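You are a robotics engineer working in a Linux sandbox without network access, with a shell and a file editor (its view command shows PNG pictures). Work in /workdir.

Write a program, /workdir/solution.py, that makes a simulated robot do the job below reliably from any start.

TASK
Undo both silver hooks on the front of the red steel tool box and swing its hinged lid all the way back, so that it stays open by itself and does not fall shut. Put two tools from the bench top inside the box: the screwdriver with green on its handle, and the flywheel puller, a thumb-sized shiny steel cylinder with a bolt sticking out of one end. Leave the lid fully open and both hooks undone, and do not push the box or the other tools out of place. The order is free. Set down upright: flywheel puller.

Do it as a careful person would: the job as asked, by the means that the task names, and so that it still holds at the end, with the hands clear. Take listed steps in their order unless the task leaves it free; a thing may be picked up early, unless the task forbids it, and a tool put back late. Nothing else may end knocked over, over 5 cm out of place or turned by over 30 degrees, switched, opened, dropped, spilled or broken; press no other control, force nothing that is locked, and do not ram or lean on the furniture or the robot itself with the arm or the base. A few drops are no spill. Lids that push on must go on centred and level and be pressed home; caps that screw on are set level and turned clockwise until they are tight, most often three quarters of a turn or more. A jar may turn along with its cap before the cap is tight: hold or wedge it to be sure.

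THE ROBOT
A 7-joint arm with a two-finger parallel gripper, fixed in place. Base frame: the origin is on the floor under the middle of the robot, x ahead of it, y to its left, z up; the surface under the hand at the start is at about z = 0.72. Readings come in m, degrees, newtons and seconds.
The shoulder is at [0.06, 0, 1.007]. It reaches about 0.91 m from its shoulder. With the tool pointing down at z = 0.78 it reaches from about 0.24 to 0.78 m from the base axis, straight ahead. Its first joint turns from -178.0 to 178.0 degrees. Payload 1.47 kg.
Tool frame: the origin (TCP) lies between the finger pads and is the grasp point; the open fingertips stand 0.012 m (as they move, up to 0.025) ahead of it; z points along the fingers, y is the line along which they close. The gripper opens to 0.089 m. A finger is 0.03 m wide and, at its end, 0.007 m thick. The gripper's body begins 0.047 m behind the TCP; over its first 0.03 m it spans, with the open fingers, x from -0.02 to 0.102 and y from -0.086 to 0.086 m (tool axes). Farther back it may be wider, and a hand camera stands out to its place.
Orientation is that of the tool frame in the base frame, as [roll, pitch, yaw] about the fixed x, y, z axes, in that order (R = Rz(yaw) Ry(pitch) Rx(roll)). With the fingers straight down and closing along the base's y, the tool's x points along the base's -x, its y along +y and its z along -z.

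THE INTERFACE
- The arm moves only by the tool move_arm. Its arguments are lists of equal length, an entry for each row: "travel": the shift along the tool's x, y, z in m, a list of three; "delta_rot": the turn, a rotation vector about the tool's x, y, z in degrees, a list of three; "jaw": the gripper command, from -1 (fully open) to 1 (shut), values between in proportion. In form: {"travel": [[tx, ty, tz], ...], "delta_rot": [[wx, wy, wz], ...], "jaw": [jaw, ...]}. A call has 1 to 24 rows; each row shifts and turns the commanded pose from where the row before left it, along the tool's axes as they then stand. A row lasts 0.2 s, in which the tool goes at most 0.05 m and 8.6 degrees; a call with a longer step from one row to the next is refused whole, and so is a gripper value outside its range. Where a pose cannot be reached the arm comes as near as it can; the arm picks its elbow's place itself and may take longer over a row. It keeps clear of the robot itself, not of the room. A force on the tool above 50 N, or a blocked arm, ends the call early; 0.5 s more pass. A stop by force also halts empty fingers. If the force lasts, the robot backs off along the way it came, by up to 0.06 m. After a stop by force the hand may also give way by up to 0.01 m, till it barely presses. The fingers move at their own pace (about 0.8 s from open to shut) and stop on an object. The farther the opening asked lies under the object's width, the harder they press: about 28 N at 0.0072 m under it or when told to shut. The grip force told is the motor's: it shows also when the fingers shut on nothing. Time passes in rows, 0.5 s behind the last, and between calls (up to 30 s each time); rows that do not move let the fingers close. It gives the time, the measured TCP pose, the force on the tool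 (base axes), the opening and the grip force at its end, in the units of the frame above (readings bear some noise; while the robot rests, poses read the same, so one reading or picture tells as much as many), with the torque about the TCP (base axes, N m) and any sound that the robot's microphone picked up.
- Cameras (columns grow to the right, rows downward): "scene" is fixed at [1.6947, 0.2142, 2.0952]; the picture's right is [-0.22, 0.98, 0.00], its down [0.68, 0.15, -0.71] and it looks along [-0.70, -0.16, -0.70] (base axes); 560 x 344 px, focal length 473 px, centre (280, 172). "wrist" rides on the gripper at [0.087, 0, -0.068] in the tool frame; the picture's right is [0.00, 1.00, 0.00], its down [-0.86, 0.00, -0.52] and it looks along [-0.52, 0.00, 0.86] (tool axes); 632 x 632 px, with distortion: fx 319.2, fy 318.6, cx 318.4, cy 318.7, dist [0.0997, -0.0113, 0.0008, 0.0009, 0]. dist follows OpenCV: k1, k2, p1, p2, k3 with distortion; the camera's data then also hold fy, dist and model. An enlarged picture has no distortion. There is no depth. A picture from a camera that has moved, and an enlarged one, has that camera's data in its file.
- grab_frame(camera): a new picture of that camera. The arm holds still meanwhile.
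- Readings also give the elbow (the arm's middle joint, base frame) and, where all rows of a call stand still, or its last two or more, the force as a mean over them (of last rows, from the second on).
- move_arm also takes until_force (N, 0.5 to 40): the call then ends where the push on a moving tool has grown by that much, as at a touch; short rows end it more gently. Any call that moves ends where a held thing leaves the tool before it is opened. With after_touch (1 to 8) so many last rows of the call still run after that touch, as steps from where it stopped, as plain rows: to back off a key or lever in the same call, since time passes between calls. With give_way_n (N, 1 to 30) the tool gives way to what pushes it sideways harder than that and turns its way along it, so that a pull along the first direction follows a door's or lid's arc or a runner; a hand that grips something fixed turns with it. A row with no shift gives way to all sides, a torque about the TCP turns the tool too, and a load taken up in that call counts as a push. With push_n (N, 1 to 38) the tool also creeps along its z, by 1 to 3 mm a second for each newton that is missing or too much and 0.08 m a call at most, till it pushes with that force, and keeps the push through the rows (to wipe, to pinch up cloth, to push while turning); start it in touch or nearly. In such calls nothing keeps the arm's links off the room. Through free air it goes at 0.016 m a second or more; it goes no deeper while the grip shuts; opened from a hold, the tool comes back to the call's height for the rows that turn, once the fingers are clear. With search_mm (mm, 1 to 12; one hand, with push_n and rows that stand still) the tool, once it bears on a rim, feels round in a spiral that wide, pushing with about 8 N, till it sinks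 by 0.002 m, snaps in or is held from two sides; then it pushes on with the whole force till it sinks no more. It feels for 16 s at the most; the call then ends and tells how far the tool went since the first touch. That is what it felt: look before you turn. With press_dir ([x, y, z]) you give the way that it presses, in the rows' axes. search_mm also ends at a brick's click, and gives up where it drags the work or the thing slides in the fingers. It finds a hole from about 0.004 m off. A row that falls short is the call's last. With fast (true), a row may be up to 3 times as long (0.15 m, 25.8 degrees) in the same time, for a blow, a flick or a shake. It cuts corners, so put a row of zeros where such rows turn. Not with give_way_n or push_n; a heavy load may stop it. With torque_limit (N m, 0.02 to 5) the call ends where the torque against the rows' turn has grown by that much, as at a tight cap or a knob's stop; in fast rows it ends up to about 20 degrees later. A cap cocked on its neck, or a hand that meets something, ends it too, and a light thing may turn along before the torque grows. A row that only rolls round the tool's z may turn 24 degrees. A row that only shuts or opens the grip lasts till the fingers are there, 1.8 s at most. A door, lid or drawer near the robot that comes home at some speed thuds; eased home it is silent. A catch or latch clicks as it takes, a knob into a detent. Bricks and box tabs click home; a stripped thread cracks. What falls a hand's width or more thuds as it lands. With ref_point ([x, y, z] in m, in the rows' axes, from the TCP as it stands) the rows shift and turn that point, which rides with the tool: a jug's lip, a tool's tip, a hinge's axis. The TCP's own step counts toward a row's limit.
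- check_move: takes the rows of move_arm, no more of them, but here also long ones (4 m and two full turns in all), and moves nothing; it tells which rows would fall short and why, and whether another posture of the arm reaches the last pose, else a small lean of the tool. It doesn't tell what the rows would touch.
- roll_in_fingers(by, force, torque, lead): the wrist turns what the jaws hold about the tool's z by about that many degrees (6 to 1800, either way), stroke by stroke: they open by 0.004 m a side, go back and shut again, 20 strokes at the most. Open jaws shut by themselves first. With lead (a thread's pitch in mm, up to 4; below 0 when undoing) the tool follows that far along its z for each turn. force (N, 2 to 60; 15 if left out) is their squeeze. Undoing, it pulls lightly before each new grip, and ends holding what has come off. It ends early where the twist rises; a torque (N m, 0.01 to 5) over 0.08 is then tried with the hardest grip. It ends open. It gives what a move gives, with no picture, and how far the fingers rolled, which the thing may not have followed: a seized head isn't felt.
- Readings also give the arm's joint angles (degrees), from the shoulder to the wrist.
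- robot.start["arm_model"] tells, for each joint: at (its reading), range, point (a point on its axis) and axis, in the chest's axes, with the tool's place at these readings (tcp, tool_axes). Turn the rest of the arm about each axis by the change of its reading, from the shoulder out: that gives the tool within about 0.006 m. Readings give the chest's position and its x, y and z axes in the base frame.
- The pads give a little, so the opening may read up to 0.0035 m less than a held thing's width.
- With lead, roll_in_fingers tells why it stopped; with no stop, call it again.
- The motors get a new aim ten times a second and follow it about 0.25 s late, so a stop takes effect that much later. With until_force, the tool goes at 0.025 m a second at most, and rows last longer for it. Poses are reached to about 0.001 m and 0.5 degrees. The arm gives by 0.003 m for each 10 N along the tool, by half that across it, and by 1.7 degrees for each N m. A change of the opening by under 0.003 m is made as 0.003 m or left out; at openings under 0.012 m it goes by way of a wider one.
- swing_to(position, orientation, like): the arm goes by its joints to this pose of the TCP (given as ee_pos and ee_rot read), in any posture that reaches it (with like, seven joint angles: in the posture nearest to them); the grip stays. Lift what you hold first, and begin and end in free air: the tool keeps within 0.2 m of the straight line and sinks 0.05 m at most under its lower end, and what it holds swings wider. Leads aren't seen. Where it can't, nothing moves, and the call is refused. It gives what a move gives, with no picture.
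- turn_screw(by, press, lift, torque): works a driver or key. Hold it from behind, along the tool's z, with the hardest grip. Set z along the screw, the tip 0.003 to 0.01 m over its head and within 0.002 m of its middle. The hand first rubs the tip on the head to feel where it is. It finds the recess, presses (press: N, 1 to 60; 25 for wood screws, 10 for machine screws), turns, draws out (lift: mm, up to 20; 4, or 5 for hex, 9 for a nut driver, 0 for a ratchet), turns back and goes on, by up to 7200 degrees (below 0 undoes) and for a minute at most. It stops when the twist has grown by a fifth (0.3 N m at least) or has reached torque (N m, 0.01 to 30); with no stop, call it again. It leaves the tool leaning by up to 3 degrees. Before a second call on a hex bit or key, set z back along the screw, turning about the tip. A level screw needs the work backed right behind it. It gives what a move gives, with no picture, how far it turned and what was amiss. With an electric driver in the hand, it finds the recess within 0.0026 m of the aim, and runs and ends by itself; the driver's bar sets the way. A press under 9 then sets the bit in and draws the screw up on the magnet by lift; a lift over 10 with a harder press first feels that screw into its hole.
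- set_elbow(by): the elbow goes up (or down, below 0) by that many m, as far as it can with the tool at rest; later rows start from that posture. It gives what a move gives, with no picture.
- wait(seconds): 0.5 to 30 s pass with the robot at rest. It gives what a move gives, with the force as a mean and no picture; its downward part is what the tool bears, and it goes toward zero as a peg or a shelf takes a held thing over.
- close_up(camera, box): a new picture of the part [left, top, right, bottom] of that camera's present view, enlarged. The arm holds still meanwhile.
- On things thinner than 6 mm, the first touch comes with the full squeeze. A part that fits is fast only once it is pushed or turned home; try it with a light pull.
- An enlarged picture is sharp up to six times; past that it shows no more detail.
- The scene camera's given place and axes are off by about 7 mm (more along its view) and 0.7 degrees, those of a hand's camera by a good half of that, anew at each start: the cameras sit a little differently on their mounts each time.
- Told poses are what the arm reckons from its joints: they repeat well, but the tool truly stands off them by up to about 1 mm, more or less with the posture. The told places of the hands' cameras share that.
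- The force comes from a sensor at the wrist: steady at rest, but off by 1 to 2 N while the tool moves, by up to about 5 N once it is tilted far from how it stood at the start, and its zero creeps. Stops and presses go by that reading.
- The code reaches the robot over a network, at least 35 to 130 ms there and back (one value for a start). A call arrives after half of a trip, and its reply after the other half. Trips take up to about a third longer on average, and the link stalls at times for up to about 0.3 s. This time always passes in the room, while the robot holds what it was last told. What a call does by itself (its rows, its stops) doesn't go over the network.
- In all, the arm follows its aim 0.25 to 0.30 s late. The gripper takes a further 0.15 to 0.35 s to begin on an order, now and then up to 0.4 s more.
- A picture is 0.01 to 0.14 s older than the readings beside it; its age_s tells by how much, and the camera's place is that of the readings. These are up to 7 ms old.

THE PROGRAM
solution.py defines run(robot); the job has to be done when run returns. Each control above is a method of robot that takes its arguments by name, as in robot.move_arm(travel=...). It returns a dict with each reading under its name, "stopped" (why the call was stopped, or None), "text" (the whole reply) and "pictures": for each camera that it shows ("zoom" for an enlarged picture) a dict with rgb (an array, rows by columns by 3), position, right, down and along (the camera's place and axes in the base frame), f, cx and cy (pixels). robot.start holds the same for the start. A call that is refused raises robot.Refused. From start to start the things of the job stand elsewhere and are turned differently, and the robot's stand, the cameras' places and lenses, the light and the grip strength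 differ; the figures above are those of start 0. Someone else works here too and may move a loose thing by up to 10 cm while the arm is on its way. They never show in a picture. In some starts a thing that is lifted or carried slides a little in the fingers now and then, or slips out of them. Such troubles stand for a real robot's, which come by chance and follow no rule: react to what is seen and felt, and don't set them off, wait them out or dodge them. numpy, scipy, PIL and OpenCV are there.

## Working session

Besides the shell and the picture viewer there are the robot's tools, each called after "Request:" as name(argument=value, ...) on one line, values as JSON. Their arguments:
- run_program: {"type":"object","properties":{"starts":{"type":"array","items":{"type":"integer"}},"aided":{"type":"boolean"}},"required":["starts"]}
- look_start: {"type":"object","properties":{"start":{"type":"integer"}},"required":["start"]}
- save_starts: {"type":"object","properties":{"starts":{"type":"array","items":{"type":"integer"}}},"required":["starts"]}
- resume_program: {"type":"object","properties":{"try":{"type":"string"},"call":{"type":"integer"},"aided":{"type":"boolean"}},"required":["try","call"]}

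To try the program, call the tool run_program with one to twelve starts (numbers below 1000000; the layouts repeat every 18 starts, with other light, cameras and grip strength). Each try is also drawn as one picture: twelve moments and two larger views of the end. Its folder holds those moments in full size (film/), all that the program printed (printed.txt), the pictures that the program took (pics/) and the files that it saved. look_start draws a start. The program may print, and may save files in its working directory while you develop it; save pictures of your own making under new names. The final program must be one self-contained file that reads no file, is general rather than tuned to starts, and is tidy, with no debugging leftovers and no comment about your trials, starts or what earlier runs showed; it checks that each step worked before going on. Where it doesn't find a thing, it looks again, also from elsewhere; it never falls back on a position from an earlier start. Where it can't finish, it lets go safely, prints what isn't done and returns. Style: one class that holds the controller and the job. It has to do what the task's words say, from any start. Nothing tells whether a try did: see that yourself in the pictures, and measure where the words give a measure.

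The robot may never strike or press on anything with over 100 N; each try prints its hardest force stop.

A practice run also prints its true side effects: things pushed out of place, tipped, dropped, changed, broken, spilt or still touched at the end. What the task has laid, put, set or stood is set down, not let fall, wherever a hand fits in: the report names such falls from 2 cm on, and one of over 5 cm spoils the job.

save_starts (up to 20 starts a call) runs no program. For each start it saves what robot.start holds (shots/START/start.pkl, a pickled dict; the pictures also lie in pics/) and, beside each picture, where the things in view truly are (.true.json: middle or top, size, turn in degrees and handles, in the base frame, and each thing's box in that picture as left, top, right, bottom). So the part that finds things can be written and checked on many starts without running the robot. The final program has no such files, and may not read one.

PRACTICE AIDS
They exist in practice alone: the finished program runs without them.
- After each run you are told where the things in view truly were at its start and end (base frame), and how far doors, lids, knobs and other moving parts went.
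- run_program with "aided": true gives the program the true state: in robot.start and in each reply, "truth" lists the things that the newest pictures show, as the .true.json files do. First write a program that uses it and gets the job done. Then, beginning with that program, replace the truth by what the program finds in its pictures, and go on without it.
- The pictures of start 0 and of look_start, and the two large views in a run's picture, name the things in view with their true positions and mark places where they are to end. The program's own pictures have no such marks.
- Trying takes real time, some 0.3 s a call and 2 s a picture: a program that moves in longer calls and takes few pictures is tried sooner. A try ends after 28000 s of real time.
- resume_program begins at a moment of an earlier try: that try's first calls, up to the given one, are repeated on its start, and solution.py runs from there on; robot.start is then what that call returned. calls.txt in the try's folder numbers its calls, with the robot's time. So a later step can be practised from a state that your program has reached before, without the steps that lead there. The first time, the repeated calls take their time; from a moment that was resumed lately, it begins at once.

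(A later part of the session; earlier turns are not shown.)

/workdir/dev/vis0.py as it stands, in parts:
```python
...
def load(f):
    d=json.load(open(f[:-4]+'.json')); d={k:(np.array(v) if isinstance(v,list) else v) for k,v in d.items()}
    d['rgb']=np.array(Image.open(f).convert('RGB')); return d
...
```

View /tmp/m.png

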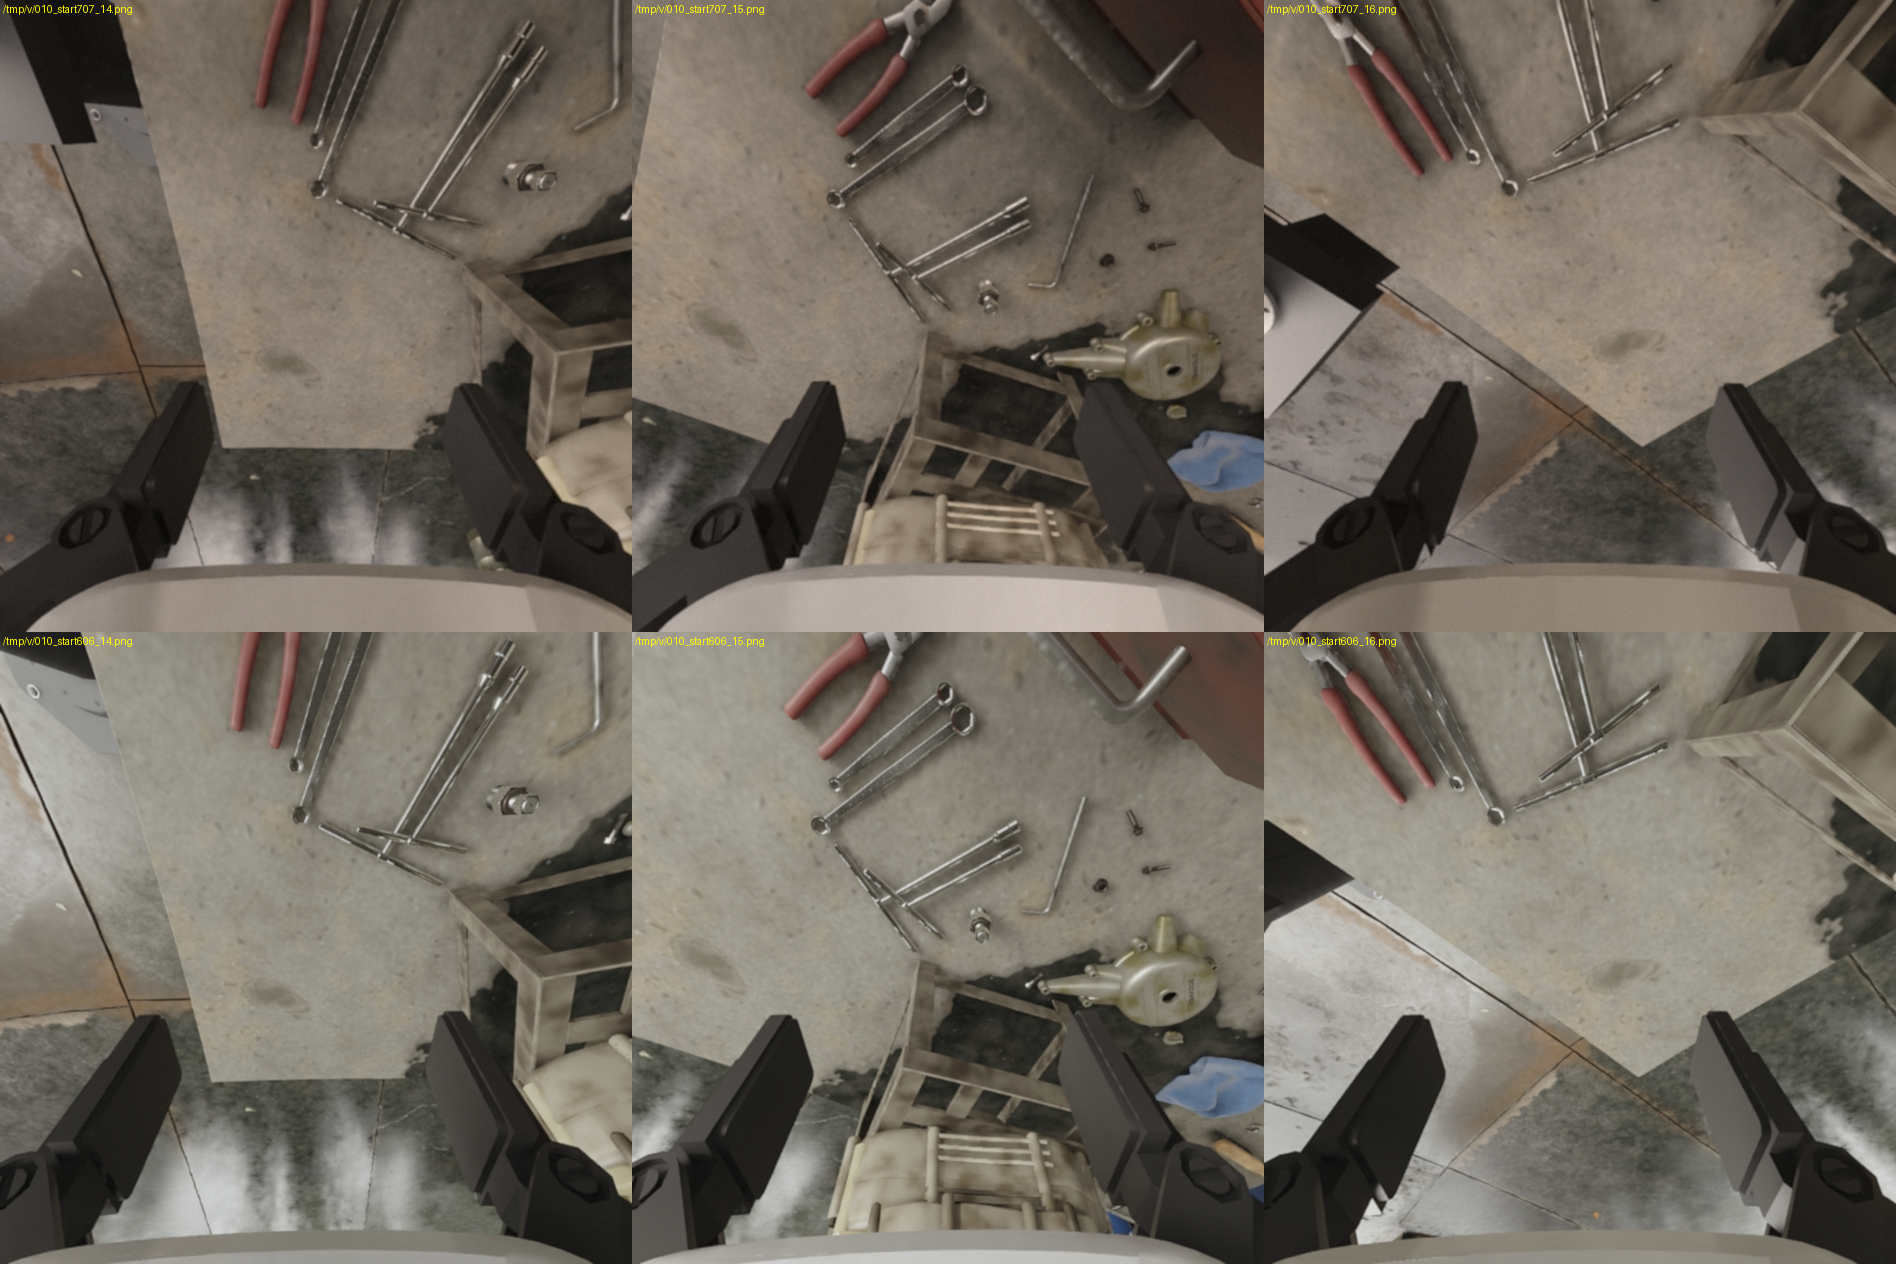

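```bash
cd /workdir; cat > dev/summ.py <<'E'
import sys,glob,re,json,pickle
import numpy as np
for d in sorted(glob.glob('runs/'+sys.argv[1]+'*_start*')):
    s=int(d.split('start')[1]); T={}
    for f in glob.glob(f'shots/{s%18}/pics/*.true.json'):
        for t in json.load(open(f))['things']: T[t['name']]=t
    L=open(d+'/log.txt').read().splitlines(); out=[]
    for key,n in (('see_screwdriver','flat screwdriver'),('see_puller','flywheel puller')):
        c=np.array(T[n]['centre'][:2]) if n in T else np.zeros(2)
        for l in L:
            if l.startswith(key):
                m=re.search(r'place=\(\[([^\]]*)\]',l); out.append('-' if not m else '%d'%(1e3*np.linalg.norm(np.array(eval(m.group(1)))[:2]-c)))
        out.append('|')
    ev=[l[:12]+re.sub(r'.* w0\.\d* ','',l)[:70] for l in L if re.search(r'w0\.\d+ \S',l) or (' False ' in l and 'changed by as much' not in l and l.startswith(('follow','swing')))]
    print(s,' '.join(out),ev)
E
python3 dev/summ.py 009; python3 dev/summ.py 010; grep -h "close_on\|put_in_box" runs/010_start606/log.txt | cut -c1-120 | head -5
```

```text
20 4 1 1 639 | 2 1 2 410 | []
26 2 1 1 586 | 2 0 1 375 | []
101 5 0 1 713 | 3 1 2 373 | []
202 2 1 2 580 | 3 1 2 408 | []
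303 3 1 1 682 | 1 0 1 373 | []
404 2 1 0 583 | 1 1 1 370 | []
505 5 4 4 696 | 2 1 1 371 | []
606 4 3 2 568 | 1 | ['follow t144   [glide<pick_puller<do_job]']
707 5 2 2 608 | 227 - | []
808 1 2 3 556 | 2 2 3 406 | []
grip t99 0.0237 p[ 0.391 -0.397  0.748] h85 q[-28, 31, -23, 117, 20, 36, -150] f[-0.4, 0.1, -0.2] w0.0237   [close_on<pi
follow t100 True p[ 0.39  -0.398  0.848] h85 q[-23, 20, -29, 115, 13, 49, -145] f[0.0, 0.1, -0.9] w0.0237   [go<put_in_b
follow t102 True p[ 0.391 -0.398  1.08 ] h85 q[-23, 9, -31, 88, 5, 84, -139] f[0.2, 0.5, -1.4] w0.0231   [travel<put_in_
follow t106 True p[0.576 0.107 1.082] h-0 q[9, 10, 3, 86, 0, 84, 12] f[-0.1, 0.3, -1.0] w0.0231   [glide<travel<put_in_b
follow t107 True p[0.576 0.108 0.884] h-0 q[9, 16, 3, 111, -1, 53, 12] f[-0.5, 0.2, -0.6] w0.0231   [go<travel<put_in_bo
```

```bash
cd /workdir && ls -la . dev runs && wc -l dev/main.py && sed -n 1,420p dev/main.py
```

```text
.:
total 68
drwxr-xr-x  7 agent agent  4096 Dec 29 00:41 .
drwxr-xr-x 22 root  root   4096 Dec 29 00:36 ..
drwxr-xr-x  2 agent agent  4096 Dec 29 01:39 dev
drwxr-xr-x  2 agent agent  4096 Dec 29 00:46 pics
drwxr-xr-x 32 agent agent  4096 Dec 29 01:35 runs
drwxr-xr-x 20 agent agent  4096 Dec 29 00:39 shots
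-rw-r--r--  1 agent agent 35377 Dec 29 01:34 solution.py
drwxr-xr-x  3 agent agent  4096 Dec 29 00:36 start0
-rw-r--r--  1 agent agent   904 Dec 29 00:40 tab.py

dev:
total 148
drwxr-xr-x 2 agent agent  4096 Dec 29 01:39 .
drwxr-xr-x 7 agent agent  4096 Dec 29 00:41 ..
-rw-r--r-- 1 agent agent  3761 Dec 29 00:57 base.py
-rw-r--r-- 1 agent agent  1778 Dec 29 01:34 dbg.py
-rw-r--r-- 1 agent agent   265 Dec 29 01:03 dump.py
-rw-r--r-- 1 agent agent  1040 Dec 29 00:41 e1.py
-rw-r--r-- 1 agent agent  1352 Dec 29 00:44 e2.py
-rw-r--r-- 1 agent agent  1861 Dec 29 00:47 e3.py
-rw-r--r-- 1 agent agent  3941 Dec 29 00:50 e4.py
-rw-r--r-- 1 agent agent  6423 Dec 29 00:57 e5.py
-rw-r--r-- 1 agent agent  1266 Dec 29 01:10 e6.py
-rw-r--r-- 1 agent agent  2124 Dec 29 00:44 kin.py
-rw-r--r-- 1 agent agent 33599 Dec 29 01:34 main.py
-rw-r--r-- 1 agent agent   462 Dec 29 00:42 mont.py
-rw-r--r-- 1 agent agent  2397 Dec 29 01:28 off.py
-rw-r--r-- 1 agent agent   461 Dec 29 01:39 show.py
-rw-r--r-- 1 agent agent   913 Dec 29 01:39 summ.py
-rw-r--r-- 1 agent agent   849 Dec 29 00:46 t1.py
-rw-r--r-- 1 agent agent   447 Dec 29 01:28 t10.py
-rw-r--r-- 1 agent agent  1018 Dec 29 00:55 t2.py
-rw-r--r-- 1 agent agent   846 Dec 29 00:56 t3.py
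-rw-r--r-- 1 agent agent   469 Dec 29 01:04 t4.py
-rw-r--r-- 1 agent agent   911 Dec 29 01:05 t5.py
-rw-r--r-- 1 agent agent  1735 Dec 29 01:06 t6.py
-rw-r--r-- 1 agent agent  1423 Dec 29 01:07 t7.py
-rw-r--r-- 1 agent agent  1822 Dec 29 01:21 t8.py
-rw-r--r-- 1 agent agent  2540 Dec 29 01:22 t9.py
-rw-r--r-- 1 agent agent  3793 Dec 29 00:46 vis0.py

runs:
total 128
drwxr-xr-x 32 agent agent 4096 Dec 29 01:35 .
drwxr-xr-x  7 agent agent 4096 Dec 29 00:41 ..
drwxr-xr-x  3 agent agent 4096 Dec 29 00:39 002_start1
drwxr-xr-x  4 agent agent 4096 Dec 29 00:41 003_start4
drwxr-xr-x  4 agent agent 4096 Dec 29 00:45 004_start3
drwxr-xr-x  4 agent agent 4096 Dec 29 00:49 005_start4
drwxr-xr-x  4 agent agent 4096 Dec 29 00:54 006_start12
drwxr-xr-x  4 agent agent 4096 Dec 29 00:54 006_start4
drwxr-xr-x  4 agent agent 4096 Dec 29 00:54 006_start6
drwxr-xr-x  4 agent agent 4096 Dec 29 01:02 007_start0
drwxr-xr-x  4 agent agent 4096 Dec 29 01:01 007_start1
drwxr-xr-x  4 agent agent 4096 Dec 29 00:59 007_start10
drwxr-xr-x  4 agent agent 4096 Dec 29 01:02 007_start11
drwxr-xr-x  4 agent agent 4096 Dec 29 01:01 007_start12
drwxr-xr-x  4 agent agent 4096 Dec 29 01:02 007_start13
drwxr-xr-x  4 agent agent 4096 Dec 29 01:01 007_start2
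drwxr-xr-x  4 agent agent 4096 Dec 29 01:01 007_start3
drwxr-xr-x  4 agent agent 4096 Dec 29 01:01 007_start5
drwxr-xr-x  4 agent agent 4096 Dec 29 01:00 007_start7
drwxr-xr-x  4 agent agent 4096 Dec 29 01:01 007_start8
drwxr-xr-x  4 agent agent 4096 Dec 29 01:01 007_start9
drwxr-xr-x  4 agent agent 4096 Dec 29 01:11 008_start5
drwxr-xr-x  4 agent agent 4096 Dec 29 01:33 009_start20
drwxr-xr-x  4 agent agent 4096 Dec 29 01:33 009_start26
drwxr-xr-x  4 agent agent 4096 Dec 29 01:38 010_start101
drwxr-xr-x  4 agent agent 4096 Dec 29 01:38 010_start202
drwxr-xr-x  4 agent agent 4096 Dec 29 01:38 010_start303
drwxr-xr-x  4 agent agent 4096 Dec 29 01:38 010_start404
drwxr-xr-x  4 agent agent 4096 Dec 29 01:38 010_start505
drwxr-xr-x  4 agent agent 4096 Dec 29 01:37 010_start606
drwxr-xr-x  4 agent agent 4096 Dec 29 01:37 010_start707
drwxr-xr-x  4 agent agent 4096 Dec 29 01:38 010_start808
681 dev/main.py
"""Open the red tool box and put the green screwdriver and the flywheel puller into it.

Everything is found with the wrist camera. Lengths are in m, angles in degrees.
The box frame has its origin under the middle of the box, x along it and y to the hooks.
A heading is the direction, seen from above, of the camera's side of the hand.
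"""
from itertools import combinations, product
from types import SimpleNamespace

import cv2
import numpy as np
from scipy.ndimage import gaussian_filter1d, map_coordinates
from scipy.optimize import least_squares
from scipy.spatial.transform import Rotation

X, Y, Z = np.eye(3)
BENCH = 0.72
TRAVEL_Z = BENCH + 0.36
OPEN = 0.089

# The box, in its own frame.
BODY_HALF = np.array([0.18, 0.0795, 0.055])
LID_HALF = np.array([0.18, 0.0795, 0.0143])
HINGE = np.array([0, -0.083, 0.109])
LID_MIDDLE = np.array([0, 0.083, 0.0153])
HANDLE = np.array([0, 0.103, 0.062])
LID_BACK = 100
FLOOR = 0.002
HOOK_PIVOT = np.array([0.11, 0, 0.074])
HOOK_KNOB = np.array([0.009, 0.098, 0.043])
HOOK_SHANK = np.array([[0.009, 0.088, z] for z in np.linspace(0.018, 0.05, 9)])
HOOK_UNDONE = 75

# The tools as turned shapes: sides (from, to, radius) and rims (at, radius, half arc).
SHAFT = {"sides": [(0.008, 0.075, 0.003)], "rims": []}
PULLER = {
    "sides": [(0.002, 0.016, 0.0131), (0.019, 0.036, 0.0143), (0.044, 0.05, 0.0065), (0.053, 0.066, 0.009)],
    "rims": [(0.001, 0.0131, 70), (0.0375, 0.0125, 90), (0.041, 0.012, 90), (0.053, 0.009, 60), (0.068, 0.008, 180)],
}
GREEN_NECK, GREEN_BUTT, DRIVER_GRIP, DRIVER_HALF, DRIVER_RADIUS = -0.0105, -0.086, -0.041, 0.092, 0.011
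PULLER_GRIP, PULLER_RADIUS = 0.038, 0.0135

# Pictures are straightened to this ideal camera.
SIZE, FOCAL = 632, 340.0
CENTRE = (SIZE - 1) / 2
RED, GREEN = 0.06, 0.05


def turn(axis, angle):
    return Rotation.from_rotvec(np.radians(angle) * np.asarray(axis, float)).as_matrix()


def down(heading):
    """The tool's axes with the fingers pointing straight down."""
    return turn(Z, heading) @ np.diag([1.0, -1.0, -1.0])


def wrap(angle):
    return (angle + 180) % 360 - 180


def direction(vector):
    return np.degrees(np.arctan2(vector[1], vector[0]))


def unit(vectors):
    return vectors / np.linalg.norm(vectors, axis=-1, keepdims=True)


def climb(score, guess, steps, rounds):
    """Pattern search for the top of score near guess; the steps are halved each round."""
    best = np.array(guess, float)
    top = score(best)
    for size in 0.5 ** np.arange(rounds):
        for _ in range(40):
            trials = [best + sign * size * step for step in np.diag(steps) for sign in (-1, 1)]
            values = [score(trial) for trial in trials]
            if max(values) <= top:
                break
            best, top = trials[np.argmax(values)], max(values)
    return best, top


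class ToolBoxJob:
    def __init__(self, robot):
        self.robot = robot
        self.model = {key: np.array(value) for key, value in robot.start["arm_model"].items()}
        self.chest = np.array(robot.start["chest position"])
        self.state = robot.start
        self.place, self.axes = self.measured()
        self.opening = OPEN
        self.holding = False
        self.mount = np.zeros(6)
        # Most of what the camera sees is grey, which gives its colour cast.
        colours = robot.start["pictures"]["wrist"]["rgb"][::4, ::4].reshape(-1, 3) + 1.0
        self.cast = np.median(colours / colours[:, 1:2], axis=0).astype(np.float32)
        self.box = None
        self.left = ["undo the hooks", "open the lid", "put the screwdriver in", "stand the puller in the box"]

    # ------------------------------------------------------------------ the arm

    def measured(self):
        return np.array(self.state["ee_pos"]), Rotation.from_euler("xyz", self.state["ee_rot"], degrees=True).as_matrix()

    def follow(self, poses, step=0.04, **stops):
        """Take the tool through (place, axes) poses; False if it was stopped or fell short."""
        rows = []
        place, axes = self.place, self.axes
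        for goal, goal_axes in poses:
            spin = Rotation.from_matrix(axes.T @ goal_axes).as_rotvec(degrees=True)
            count = int(max(np.linalg.norm(goal - place) / step, np.linalg.norm(spin) / 8)) + 1
            shift, spin = (goal - place) / count, spin / count
            for _ in range(count):
                travel = axes.T @ shift
                place, axes = place + shift, axes @ turn(spin, 1)
                rows.append((travel.tolist(), spin.tolist(), place, axes))
        for first in range(0, len(rows), 24):
            travels, spins, places, frames = zip(*rows[first:first + 24])
            jaws = [1 - 2 * self.opening / OPEN] * len(travels)
            self.state = self.robot.move_arm(travel=list(travels), delta_rot=list(spins), jaw=jaws, **stops)
            self.place, self.axes = places[-1], frames[-1]
            place, axes = self.measured()
            lag = np.linalg.norm(place - self.place)
            if self.state["stopped"] or lag > 0.015 or np.abs(axes - self.axes).max() > 0.08:
                self.place, self.axes = place, axes
                return False
        return True

    def go(self, place, axes=None):
        """A move through free air, which has to succeed."""
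        self.go_through([(place, self.axes if axes is None else axes)])

    def go_through(self, poses):
        if not self.follow(poses):
            raise RuntimeError(self.state["stopped"] or "the arm fell short of a pose")

    def feel(self, shift, force, step=0.02):
        """Shift the tool slowly; True if it touched something on the way."""
        return not self.follow([(self.place + shift, self.axes)], step, until_force=force)

    def grip(self, opening):
        """Drive the fingers to an opening and return the width that they reach."""
        self.opening = opening
        self.state = self.robot.move_arm(travel=[[0, 0, 0]], delta_rot=[[0, 0, 0]], jaw=[1 - 2 * opening / OPEN])
        return self.state["width"]

    def bearing(self, place):
        return direction(place - self.chest - self.model["point"][0])

    def wrist_turn(self, place, heading):
        """About what the last joint reads with the hand down at this place and heading."""
        return wrap(self.bearing(place) - heading)

    def glide(self, place, axes):
        """Go straight to a pose, turning the hand the way round that its last joint allows."""
        start, end = direction(self.axes[:, 0]), direction(axes[:, 0])
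        joint = self.state["joint angles"][6]
        joint += wrap(self.wrist_turn(self.place, start) - joint)
        sweep = self.bearing(place) - self.wrist_turn(place, end) - self.bearing(self.place) + joint
        thirds = [(self.place + (place - self.place) * part, down(start + sweep * part)) for part in (1 / 3, 2 / 3)]
        self.go_through((thirds if abs(sweep) > 150 else []) + [(place, axes)])

    def travel(self, place, axes):
        """Go to a pose by way of a height that clears the open lid, with the arm drawn in."""
        def above(point, reach):
            return np.append(point[:2] * min(1, reach / np.linalg.norm(point[:2])), max(TRAVEL_Z, point[2]))

        if self.place[2] < TRAVEL_Z - 0.03:
            lift = max(self.place[2], BENCH + 0.2)
            self.go_through([(np.append(self.place[:2], lift), self.axes), (above(self.place, 0.62), self.axes)])
        self.glide(above(place, 0.66), axes)
        if np.linalg.norm(place - self.place) > 0.002:
            self.go(place, axes)

    def raise_elbow(self):
        if abs(self.state["joint angles"][2]) > 15:
            self.state = self.robot.set_elbow(by=0.2)

    def swing(self, place, axes, joints):
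        """Go to a pose by the joints; False if the robot finds no way."""
        try:
            self.state = self.robot.swing_to(
                position=place.tolist(), like=[float(angle) for angle in joints],
                orientation=Rotation.from_matrix(axes).as_euler("xyz", degrees=True).tolist())
        except self.robot.Refused:
            return False
        self.place, self.axes = self.measured()
        return not self.state["stopped"]

    def go_elbow_up(self, place, heading):
        """Go to a high pose and take up the plain posture, with the elbow on top."""
        joints = [self.bearing(place), 15, 0, 90, 0, 75, self.wrist_turn(place, heading)]
        if not self.swing(place, down(heading), joints):
            self.travel(place, down(heading))

    def links(self, joints):
        """The tool's place and axes, and each joint's point and axis, at these joint angles."""
        model, axes, origin, points, lines = self.model, np.eye(3), self.chest, [], []
        for point, axis, angle in zip(model["point"], unit(model["axis"]), joints - model["at"]):
            points.append(origin + axes @ point)
            lines.append(axes @ axis)
            axes = axes @ turn(axis, angle)
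            origin = points[-1] - axes @ point
        return origin + axes @ model["tcp"], axes @ model["tool_axes"].T, points, lines

    def lead_elbow_off_lid(self):
        """Swivel the elbow to the box's front, until the wrist's bulge will pass the open lid."""
        def room(joints):
            place, _, points, lines = self.links(joints)
            return (points[5] - 0.08 * lines[5] - place) @ self.frame()[:, 1] + 0.112

        place, axes = self.place, self.axes
        for _ in range(8):
            now = np.array(self.state["joint angles"], float)
            if room(now) > 0.028:
                break

            def misfit(joints):
                tool, tool_axes, _, _ = self.links(joints)
                twist = Rotation.from_matrix(tool_axes @ axes.T).as_rotvec()
                return np.r_[tool - place, 0.2 * twist, 0.1 * (room(joints) - 0.034)] * 1000

            low, high = np.maximum(now - 18, self.model["range"][:, 0]), np.minimum(now + 18, self.model["range"][:, 1])
            if not self.swing(place, axes, least_squares(misfit, now, bounds=(low, high)).x):
                break

    # --------------------------------------------------------------- the camera

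    def look(self):
        """A straightened picture from the wrist, with the maps that the searches use."""
        self.state = self.robot.wait(seconds=0.5)
        self.place, self.axes = self.measured()
        return self.prepare(self.robot.grab_frame(camera="wrist")["pictures"]["wrist"], self.state["width"])

    def prepare(self, picture, width):
        lens = np.array([[picture["f"], 0, picture["cx"]], [0, picture["fy"], picture["cy"]], [0, 0, 1]])
        ideal = np.array([[FOCAL, 0, CENTRE], [0, FOCAL, CENTRE], [0, 0, 1]])
        maps = cv2.initUndistortRectifyMap(lens, np.array(picture["dist"]), None, ideal, (SIZE, SIZE), cv2.CV_32FC1)
        rgb = cv2.remap(picture["rgb"], *maps, cv2.INTER_CUBIC, borderMode=cv2.BORDER_REPLICATE)
        red, green, blue = cv2.split(cv2.GaussianBlur(rgb / self.cast, (0, 0), 0.7))
        total = red + green + blue + 30
        # Edge directions as doubled angles: clutter cancels, and it is all one which side is brighter.
        shade = np.log(total + 30)
        slope = (cv2.Sobel(shade, -1, 1, 0) + 1j * cv2.Sobel(shade, -1, 0, 1)) / 8
        edges = slope ** 2 / (abs(slope) ** 2 + 0.02 ** 2)
        edges = cv2.GaussianBlur(edges.real, (0, 0), 1.2) + 1j * cv2.GaussianBlur(edges.imag, (0, 0), 1.2)
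        rows, columns = (np.indices((SIZE, SIZE)) - CENTRE) / FOCAL
        free = (rows < 0.09 + 0.06 * (width > 0.08)) | ((rows < 0.68) & (abs(columns) < width / 0.28))
        return SimpleNamespace(
            grey=cv2.cvtColor(rgb, cv2.COLOR_RGB2GRAY), paint=red - green, silver=green, edges=edges, free=free,
            redness=(red - green) / total, greenness=(green - np.maximum(red, blue)) / total,
            place=np.array(picture["position"]),
            axes=Rotation.from_matrix(np.column_stack([picture[k] for k in ("right", "down", "along")])).as_matrix())

    def eye(self, view):
        """The camera's place and axes, with the fault of its mount taken out."""
        return view.place + view.axes @ self.mount[:3], view.axes @ turn(self.mount[3:], 1)

    def project(self, view, points):
        place, axes = self.eye(view)
        seen = (points - place) @ axes
        return CENTRE + FOCAL * seen[..., :2] / np.maximum(seen[..., 2:], 1e-3)

    def rays(self, view, pixels):
        return np.column_stack([(pixels - CENTRE) / FOCAL, np.ones(len(pixels))]) @ self.eye(view)[1].T

    def on_level(self, view, pixels, height):
        place, rays = self.eye(view)[0], self.rays(view, pixels)
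        return place + rays * (height - place[2]) / np.minimum(rays[:, 2:], -0.05)

    @staticmethod
    def sample(image, pixels, order=1):
        return map_coordinates(image, [pixels[..., 1], pixels[..., 0]], order=order)

    def shared_features(self, views):
        """For each pair of views, the pixels at which they show the same marks."""
        sift = cv2.SIFT_create(2500, contrastThreshold=0.012)
        marks = [(view, *sift.detectAndCompute(view.grey, view.free.astype(np.uint8))) for view in views]
        pairs = []
        for (one, spots, looks), (other, other_spots, other_looks) in combinations(marks, 2):
            if min(len(spots), len(other_spots)) < 2:
                continue
            matches = [a for a, b in cv2.BFMatcher().knnMatch(looks, other_looks, k=2) if a.distance < 0.75 * b.distance]
            pixels = np.array([spots[m.queryIdx].pt + other_spots[m.trainIdx].pt for m in matches]).reshape(-1, 4) - 0.25
            pixels = pixels[abs(self.ray_gaps(one, other, pixels)) < 6]
            pairs.append((one, other, pixels))
        return pairs

    def ray_gaps(self, one, other, pixels):
        """By about how many pixels the two rays to each mark miss one another."""
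        base = self.eye(other)[0] - self.eye(one)[0]
        first, second = self.rays(one, pixels[:, :2]), self.rays(other, pixels[:, 2:])
        normals = np.cross(base, first)
        return FOCAL * (normals * second).sum(1) / np.sqrt((normals ** 2 + np.cross(base, second) ** 2).sum(1))

    # ------------------------------------------------------------ seeing the box

    def frame(self):
        return turn(Z, self.box[2])

    def from_box(self, points):
        return np.asarray(points) @ self.frame().T + [self.box[0], self.box[1], BENCH]

    def to_box(self, points):
        return (points - [self.box[0], self.box[1], BENCH]) @ self.frame()

    def box_pose(self, offset, heading, tilt=0):
        return self.from_box(offset), self.frame() @ turn(X, -tilt) @ down(heading)

    @staticmethod
    def blocks(box):
        """Body and lid of a box (x, y, turn, lid angle), each as its middle and half edges."""
        frame, origin = turn(Z, box[2]), np.array([box[0], box[1], BENCH])
        lid = frame @ turn(X, box[3])
        return [(origin + Z * BODY_HALF[2], frame * BODY_HALF), (origin + frame @ HINGE + lid @ LID_MIDDLE, lid * LID_HALF)]

    def cover(self, view, box):
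        """How well the box's outline and the red part of the picture overlap, from 0 to 1."""
        red, free = view.redness[::4, ::4] > RED, view.free[::4, ::4]
        drawn = np.zeros(red.shape, np.uint8)
        for middle, halves in self.blocks(box):
            corners = self.project(view, middle + np.array(list(product((-1, 1), repeat=3))) @ halves.T)
            cv2.fillConvexPoly(drawn, cv2.convexHull(np.int32(corners.clip(-5e3, 5e3) * 4)), 1, shift=4)
        return (red & free & (drawn > 0)).sum() / max(1, (free & (red | (drawn > 0))).sum())

    def outline(self, view, part, reach):
        """Points on the outline of body or lid, the red edge's pixel near each, and its normal."""
        middle, halves = self.blocks(self.box)[part]
        eye = np.linalg.solve(halves, self.eye(view)[0] - middle)
        points, along = [], []
        for axis, first, second in product(range(3), (-1, 1), (-1, 1)):
            corner = np.insert([first, second], axis, 0)
            if (corner * eye > 1).sum() == 1:
                spread = np.linspace(-0.92, 0.92, int(np.linalg.norm(halves[:, axis]) / 0.0035))
                points += [corner + t * np.eye(3)[axis] for t in spread]
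                along += [halves[:, axis] * 0.01] * len(spread)
        points = np.array(points)
        places = middle + points @ halves.T
        pixels = self.project(view, places)
        normals = unit(self.project(view, places + along) - pixels)[:, ::-1] * [1, -1]
        normals *= np.sign(((pixels - self.project(view, middle)) * normals).sum(1))[:, None]
        offsets = np.arange(-reach, reach + 0.1, 0.5)
        drop = -gaussian_filter1d(
            self.sample(view.paint, pixels[:, None] + normals[:, None] * offsets[:, None]), 1.5, axis=1, order=1)
        peak = drop[:, 1:-1].argmax(1) + 1
        before, top, after = (drop[np.arange(len(peak)), peak + k] for k in (-1, 0, 1))
        shift = offsets[peak] + 0.25 * np.clip((before - after) / np.minimum(before - 2 * top + after, -1e-6), -2, 2)
        pixels += normals * shift[:, None]
        inside, outside = pixels - 4 * normals, pixels + 4 * normals
        good = (self.sample(view.redness, inside) > RED) & (self.sample(view.redness, outside) < RED)
        good &= self.sample(view.free, pixels + reach * normals, 0) & self.sample(view.free, outside, 0)
        return points[good], pixels[good], normals[good]

    def fit_box(self, views, calibrate=False):
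        """Fit the box to its red edges; with calibrate, the camera's mount along with it."""
        pairs = self.shared_features(views) if calibrate else []
        for reach in (14, 7, 4, 3):
            edges = [(view, part, *self.outline(view, part, reach)) for view in views for part in (0, 1)]
            last = self.box

            def misfit(values):
                if calibrate:
                    self.mount = values[4:]
                blocks = self.blocks(values)
                errors = [(values[:4] - last) / [0.02, 0.02, 5, 5 if last[3] else 0.001], self.mount / ([0.004] * 3 + [0.4] * 3)]
                for view, part, points, pixels, normals in edges:
                    middle, halves = blocks[part]
                    errors.append(((self.project(view, middle + points @ halves.T) - pixels) * normals).sum(1))
                return np.concatenate(errors + [self.ray_gaps(*pair) for pair in pairs])

            guess = np.r_[self.box, self.mount] if calibrate else self.box
            values = least_squares(misfit, guess, loss="soft_l1", f_scale=0.5, x_scale="jac").x
            misfit(values)
            self.box = np.append(values[:3], values[3] if last[3] else 0)

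    def match_box(self, view, guesses):
        """Lay the box over the red in a picture, from the best of some guesses; False if it isn't there."""
        fits = [climb(lambda box: self.cover(view, box) * (box[3] < LID_BACK + 7), guess, [0.02, 0.02, 6, 12], 4) for guess in guesses]
        box, cover = max(fits, key=lambda fit: fit[1])
        if cover < 0.65:
            return False
        self.box = np.append(box[:3], box[3] if box[3] > 15 else 0)
        self.fit_box([view])
        return True

    def find_box(self):
        """Find the shut box and its front, then calibrate the camera on it."""
        for index, spot in enumerate(([0.5, 0.25], [0.55, 0.0], [0.4, 0.45], [0.45, -0.2])):
            place = np.append(spot, BENCH + 0.43)
            if index:
                self.travel(place, down(90))
            else:
                self.go_elbow_up(place, 90)
            view = self.look()
            count, _, stats, middles = cv2.connectedComponentsWithStats(np.uint8((view.redness > RED) & view.free))
            if count > 1:
                middle = self.on_level(view, middles[[1 + stats[1:, 4].argmax()]], BENCH + 0.12)[0]
                if self.match_box(view, [[middle[0], middle[1], angle, 0] for angle in (-45, 0, 45, 90)]):
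                    break
        else:
            raise RuntimeError("the tool box is not to be seen")
        # The handle sits off the lid's middle, toward the hooks.
        bar = HINGE + HANDLE + np.outer(np.linspace(-0.04, 0.04, 17), X)
        front, back = (self.sample(view.silver, self.project(view, self.from_box(bar * [1, s, 1]))).mean() for s in (1, -1))
        self.box[2] = wrap(self.box[2] + 180 * (back > front))
        views = [view]
        for pose in (([-0.04, 0.09, 0.33], 125), ([0.04, 0.09, 0.3], 55), ([0, 0.12, 0.28], 90), ([0, 0.14, 0.24], 90, 15)):
            self.go(*self.box_pose(*pose))
            views.append(self.look())
        self.fit_box(views, calibrate=True)

    def view_box(self, poses):
        """Look at the box from the first of these poses that shows it, and renew its pose and lid angle."""
        for pose in poses:
            self.go(*self.box_pose(*pose))
            view = self.look()
            if self.match_box(view, [np.append(self.box[:3], lid) for lid in (0, LID_BACK)]):
                return view
        raise RuntimeError("the tool box is no longer to be seen")
```

```bash
cd /workdir && sed -n 421,1000p dev/main.py
```

```text
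    def view_front(self):
        return self.view_box([([0, 0.14, 0.24], 90, 15), ([0, 0.14, 0.32], 90, 10)])

    def view_top(self):
        return self.view_box([([0, 0.03, 0.38], 90), ([0, 0.09, 0.4], 90)])

    def hook_point(self, side, angle, points):
        """Where points of the hook at side -1 or 1 lie when it is swung out by angle."""
        return self.from_box((HOOK_PIVOT + points @ turn(Y, angle).T) * [side, 1, 1])

    def hook_angle(self, view, side):
        angles = np.arange(0, 91, 3)
        shanks = np.array([self.hook_point(side, angle, HOOK_SHANK) for angle in angles])
        return angles[np.log(self.sample(view.silver, self.project(view, shanks)) + 10).mean(1).argmax()]

    # ---------------------------------------------------------- seeing the tools

    def likeness(self, views, shape, origins, axes):
        """How well the edges in the views fit a turned shape, for each of its origins and axes."""
        points, tangents = [], []
        for start, end, radius in shape["sides"]:
            for along, side in product(np.linspace(start, end, max(2, int((end - start) / 0.0035))), (-1, 1)):
                points.append((along, 0, side * radius))
                tangents.append((1, 0, 0))
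        for along, radius, arc in shape["rims"]:
            for angle in np.radians(np.arange(10 - arc, arc, 20)):
                points.append((along, radius * np.cos(angle), radius * np.sin(angle)))
                tangents.append((0, -np.sin(angle), np.cos(angle)))
        total, count = 0, 0
        for view in views:
            across = unit(np.cross(axes, self.eye(view)[0] - origins))
            frames = np.stack([np.broadcast_to(axes, across.shape), np.cross(across, axes), across], 1)
            places = origins[:, None] + np.array(points) @ frames
            pixels = self.project(view, places)
            run = (self.project(view, places + 1e-3 * np.array(tangents) @ frames) - pixels) @ [1, 1j]
            shown = self.sample(view.free, pixels, 0)
            fit = -(self.sample(view.edges, pixels) * run.conj() ** 2).real / (abs(run) ** 2 + 1e-9)
            total = total + (fit * shown).mean(1)
            count = count + shown.mean(1)
        return total / np.maximum(count, 0.8 * len(views))

    def see_screwdriver(self, view, level):
        """The screwdriver's middle and its axis toward the tip, from its two green bands; or None."""
        height = level + DRIVER_RADIUS
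        _, _, stats, middles = cv2.connectedComponentsWithStats(np.uint8((view.greenness > GREEN) & view.free))
        spots = self.on_level(view, middles[1:], height)
        areas = stats[1:, 4] * (np.linalg.norm(spots - view.place, axis=1) / FOCAL) ** 2
        spots = spots[(areas > 3e-5) & (areas < 1.2e-3)]
        best, top = None, 0.15
        for neck, butt in product(spots, repeat=2):
            if abs(np.linalg.norm(neck - butt) - (GREEN_NECK - GREEN_BUTT)) < 0.014:
                axis = unit(neck - butt)
                middle = neck - GREEN_NECK * axis
                aside = np.outer(np.linspace(-0.003, 0.003, 7), np.cross(Z, axis))
                score = self.likeness([view], SHAFT, middle + aside, axis).max()
                if score > top:
                    best, top = SimpleNamespace(place=middle, axis=axis), score
        return best

    def see_puller(self, views, around, span, least):
        """The foot of the upright puller within span of a point on its level; or None."""
        steps = np.arange(-span, span + 1e-6, 0.003)
        feet = around + np.array([(x, y, 0) for x in steps for y in steps])
        guess = feet[self.likeness(views, PULLER, feet, Z).argmax()]
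        shift, score = climb(lambda xy: self.likeness(views, PULLER, guess[None] + [*xy, 0], Z)[0], [0, 0], [0.001] * 2, 2)
        return SimpleNamespace(place=guess + [*shift, 0], axis=Z, score=score) if score > least else None

    # ----------------------------------------------------------- hooks and lid

    def swing_hook(self, side, angle):
        """Take a hook by its knob and swing it outward, down to its stop."""
        far = self.bearing(self.place) * side > 0
        axes = self.frame() @ turn(Y, -20 * side * far) @ turn(X, -15) @ down(90)

        def pose(at):
            return self.hook_point(side, at, HOOK_KNOB) - axes @ [-0.015, 0, 0.015], axes

        self.opening = 0.0245
        self.go(pose(angle)[0] - 0.08 * axes[:, 2], axes)
        if not self.feel(0.08 * axes[:, 2], 5) and 0.008 < self.grip(0.0062) < 0.016:
            if self.follow([pose(at) for at in np.arange(angle + 6, 85, 6)]):
                self.feel(-0.025 * Z, 5, 0.003)
        self.grip(0.022)
        self.go(self.place - 0.11 * axes[:, 2])
        self.opening = OPEN

    def undo_hooks(self):
        for _ in range(8):
            view = self.view_front()
            angles = {side: self.hook_angle(view, side) for side in (-1, 1)}
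            side = min(angles, key=angles.get)
            if angles[side] >= HOOK_UNDONE:
                return
            self.swing_hook(side, angles[side])
        raise RuntimeError("a hook stays done up")

    def swing_lid(self):
        """Take the lid by its handle and lead it round the hinge to its stop."""
        def pose(at):
            axes = self.frame() @ turn(X, 0.7 * at) @ down(0)
            return self.from_box(HINGE + turn(X, at) @ HANDLE) - 0.008 * axes[:, 2], axes

        angle = self.box[3]
        place, axes = pose(angle)
        self.opening = 0.04
        self.go(place - 0.08 * axes[:, 2], axes)
        if not self.feel(0.08 * axes[:, 2], 5) and 0.007 < self.grip(0) < 0.014:
            if self.follow([pose(at) for at in np.arange(angle + 4, LID_BACK - 3, 4)]):
                self.follow([pose(at) for at in np.arange(LID_BACK - 3, LID_BACK + 1.1)])
        self.grip(0.031)
        back = self.place - 0.06 * self.axes[:, 2]
        self.go_through([(back, self.axes), (np.append(back[:2], TRAVEL_Z + 0.02), self.frame() @ down(0))])
        self.opening = OPEN

    def open_lid(self):
        for _ in range(4):
            if self.box[3] > LID_BACK - 4:
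                return
            self.swing_lid()
            self.view_top()
        raise RuntimeError("the lid does not stay back")

    # --------------------------------------------------------------- the tools

    def survey(self):
        """Look over the bench behind the box from one high pose after another."""
        for offset, heading in (([-0.1, -0.4], 90), ([0.02, -0.3], 125), ([-0.06, -0.46], 45), ([-0.16, -0.6], 90),
                                ([-0.2, -0.25], 60), ([0.05, -0.2], 90), ([-0.25, -0.5], 0), ([-0.1, 0.05], 90)):
            self.travel(*self.box_pose(offset + [0.36], heading))
            self.raise_elbow()
            yield self.look()

    def grasp_headings(self, place, headings):
        """The headings that the last joint allows, those first that keep the camera over the near bench."""
        def awkwardness(heading):
            camera = place + 0.11 * down(heading)[:, 0]
            x, y, _ = abs(self.to_box(camera) - [0, -0.04, 0])
            at_box = x < 0.24 and y < 0.17
            return 10 * at_box + 10 * (abs(self.wrist_turn(place, heading)) > 165) + np.linalg.norm(camera[:2])

        return sorted(headings, key=awkwardness)

    def close_on(self, least, most):
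        """Shut the fingers; True if they hold something of such a width. Else they let go and rise."""
        opening = self.opening
        self.holding = least < self.grip(0) < most
        if not self.holding:
            self.grip(opening)
            self.go(self.place + 0.08 * Z)
        return self.holding

    def pick_screwdriver(self):
        """Find the screwdriver and take it by its handle; the sign of its tip along the tool's x, or 0."""
        self.opening = OPEN
        tool = next(filter(None, (self.see_screwdriver(view, BENCH) for view in self.survey())), None)
        blocked = 0
        for attempt in range(6):
            if tool is None:
                return 0
            grip = tool.place + DRIVER_GRIP * tool.axis
            heading = self.grasp_headings(grip, direction(tool.axis) + np.array([0, 180]))[blocked % 2]
            axes = down(heading)
            if np.linalg.norm(self.place - grip - 0.09 * Z) > 0.03 or np.abs(axes - self.axes).max() > 0.3:
                self.glide(grip + 0.22 * Z, axes)
                self.raise_elbow()
                seen = self.see_screwdriver(self.look(), BENCH)
                if seen is None or np.linalg.norm(seen.place - tool.place) > 0.02:
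                    tool = seen
                    continue
            self.opening = 0.05
            self.go(grip + 0.09 * Z, axes)
            seen = self.see_screwdriver(self.look(), BENCH)
            if seen is None or seen.axis @ tool.axis < 0.97 or np.linalg.norm(seen.place - tool.place) > 0.02:
                self.go(grip + 0.22 * Z)
                tool = self.see_screwdriver(self.look(), BENCH)
                continue
            tool = seen
            grip = tool.place + DRIVER_GRIP * tool.axis
            self.go(grip + 0.06 * Z, down(heading + wrap(2 * (direction(tool.axis) - heading)) / 2))
            if self.feel(-0.0425 * Z, 5):
                blocked += 1
                self.go(grip + 0.22 * Z)
            elif self.close_on(0.018, 0.028):
                return np.sign(tool.axis @ self.axes[:, 0])
        return 0

    def pick_puller(self):
        """Find the upright puller and take it by its body; False if that fails."""
        self.opening = OPEN
        views, tool = [], None
        for view in self.survey():
            views.append(view)
            if len(views) >= 3:
                tool = self.see_puller(views[-3:], self.from_box([0, -0.42, 0]), 0.33, 0.16)
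                if tool:
                    break
        blocked = 0
        for attempt in range(6):
            if tool is None:
                return False
            heading = self.grasp_headings(tool.place, self.box[2] + np.arange(0, 360, 60))[blocked % 6]
            views = []
            for swerve in (-45, 0):
                side = heading + swerve * np.sign(-self.wrist_turn(tool.place, heading))
                self.glide(tool.place + down(side) @ [0.01, 0, -0.21], down(side))
                self.raise_elbow()
                views.append(self.look())
            seen = self.see_puller(views, tool.place, 0.13, 0.2)
            if seen is None or np.linalg.norm(seen.place - tool.place) > 0.02:
                tool = seen
                continue
            tool = seen
            self.opening = 0.055
            self.go(tool.place + 0.115 * Z)
            seen = self.see_puller([self.look()], tool.place, 0.006, 0.22)
            if seen is None:
                continue
            self.go(seen.place + 0.11 * Z)
            if self.feel((PULLER_GRIP - 0.11) * Z, 5):
                blocked += 1
                self.go(tool.place + 0.2 * Z)
            elif self.close_on(0.024, 0.033):
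                return True
        return False

    def put_in_box(self, along, height):
        """Carry what is held to a spot on the box's middle line and set it down from about this height."""
        place, axes = self.box_pose([along, 0, FLOOR + height], 0)
        self.go(self.place + 0.1 * Z)
        self.travel(place + 0.13 * Z, axes)
        self.lead_elbow_off_lid()
        self.go(place + 0.03 * Z, axes)
        touched = self.feel(-0.04 * Z, 4, 0.004)
        self.grip(self.state["width"] + 0.013)
        self.holding = False
        self.go(self.place + 0.14 * Z)
        self.go(self.from_box([along, 0, 0.38]))
        self.go_elbow_up(self.from_box([0, 0.03, 0.38]), self.box[2] + 90)
        self.opening = OPEN

    def do_job(self):
        self.find_box()
        self.undo_hooks()
        self.open_lid()
        ahead = self.pick_screwdriver()
        self.put_in_box(ahead * (0.068 + DRIVER_GRIP), 0.029)
        view = self.view_top()
        self.see_screwdriver(view, BENCH + FLOOR)
        self.pick_puller()
        self.put_in_box(-ahead * 0.058, PULLER_GRIP)
        views = [self.view_top()]
        for pose in (([-0.06, -0.02, 0.36], 50), ([0.06, -0.02, 0.36], 130)):
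            self.go(*self.box_pose(*pose))
            views.append(self.look())
        self.see_puller(views, self.from_box([0, 0, FLOOR]), 0.17, 0)
        view = self.view_front()
        [self.hook_angle(view, s) for s in (-1, 1)]


def run(robot):
    ToolBoxJob(robot).do_job()
```

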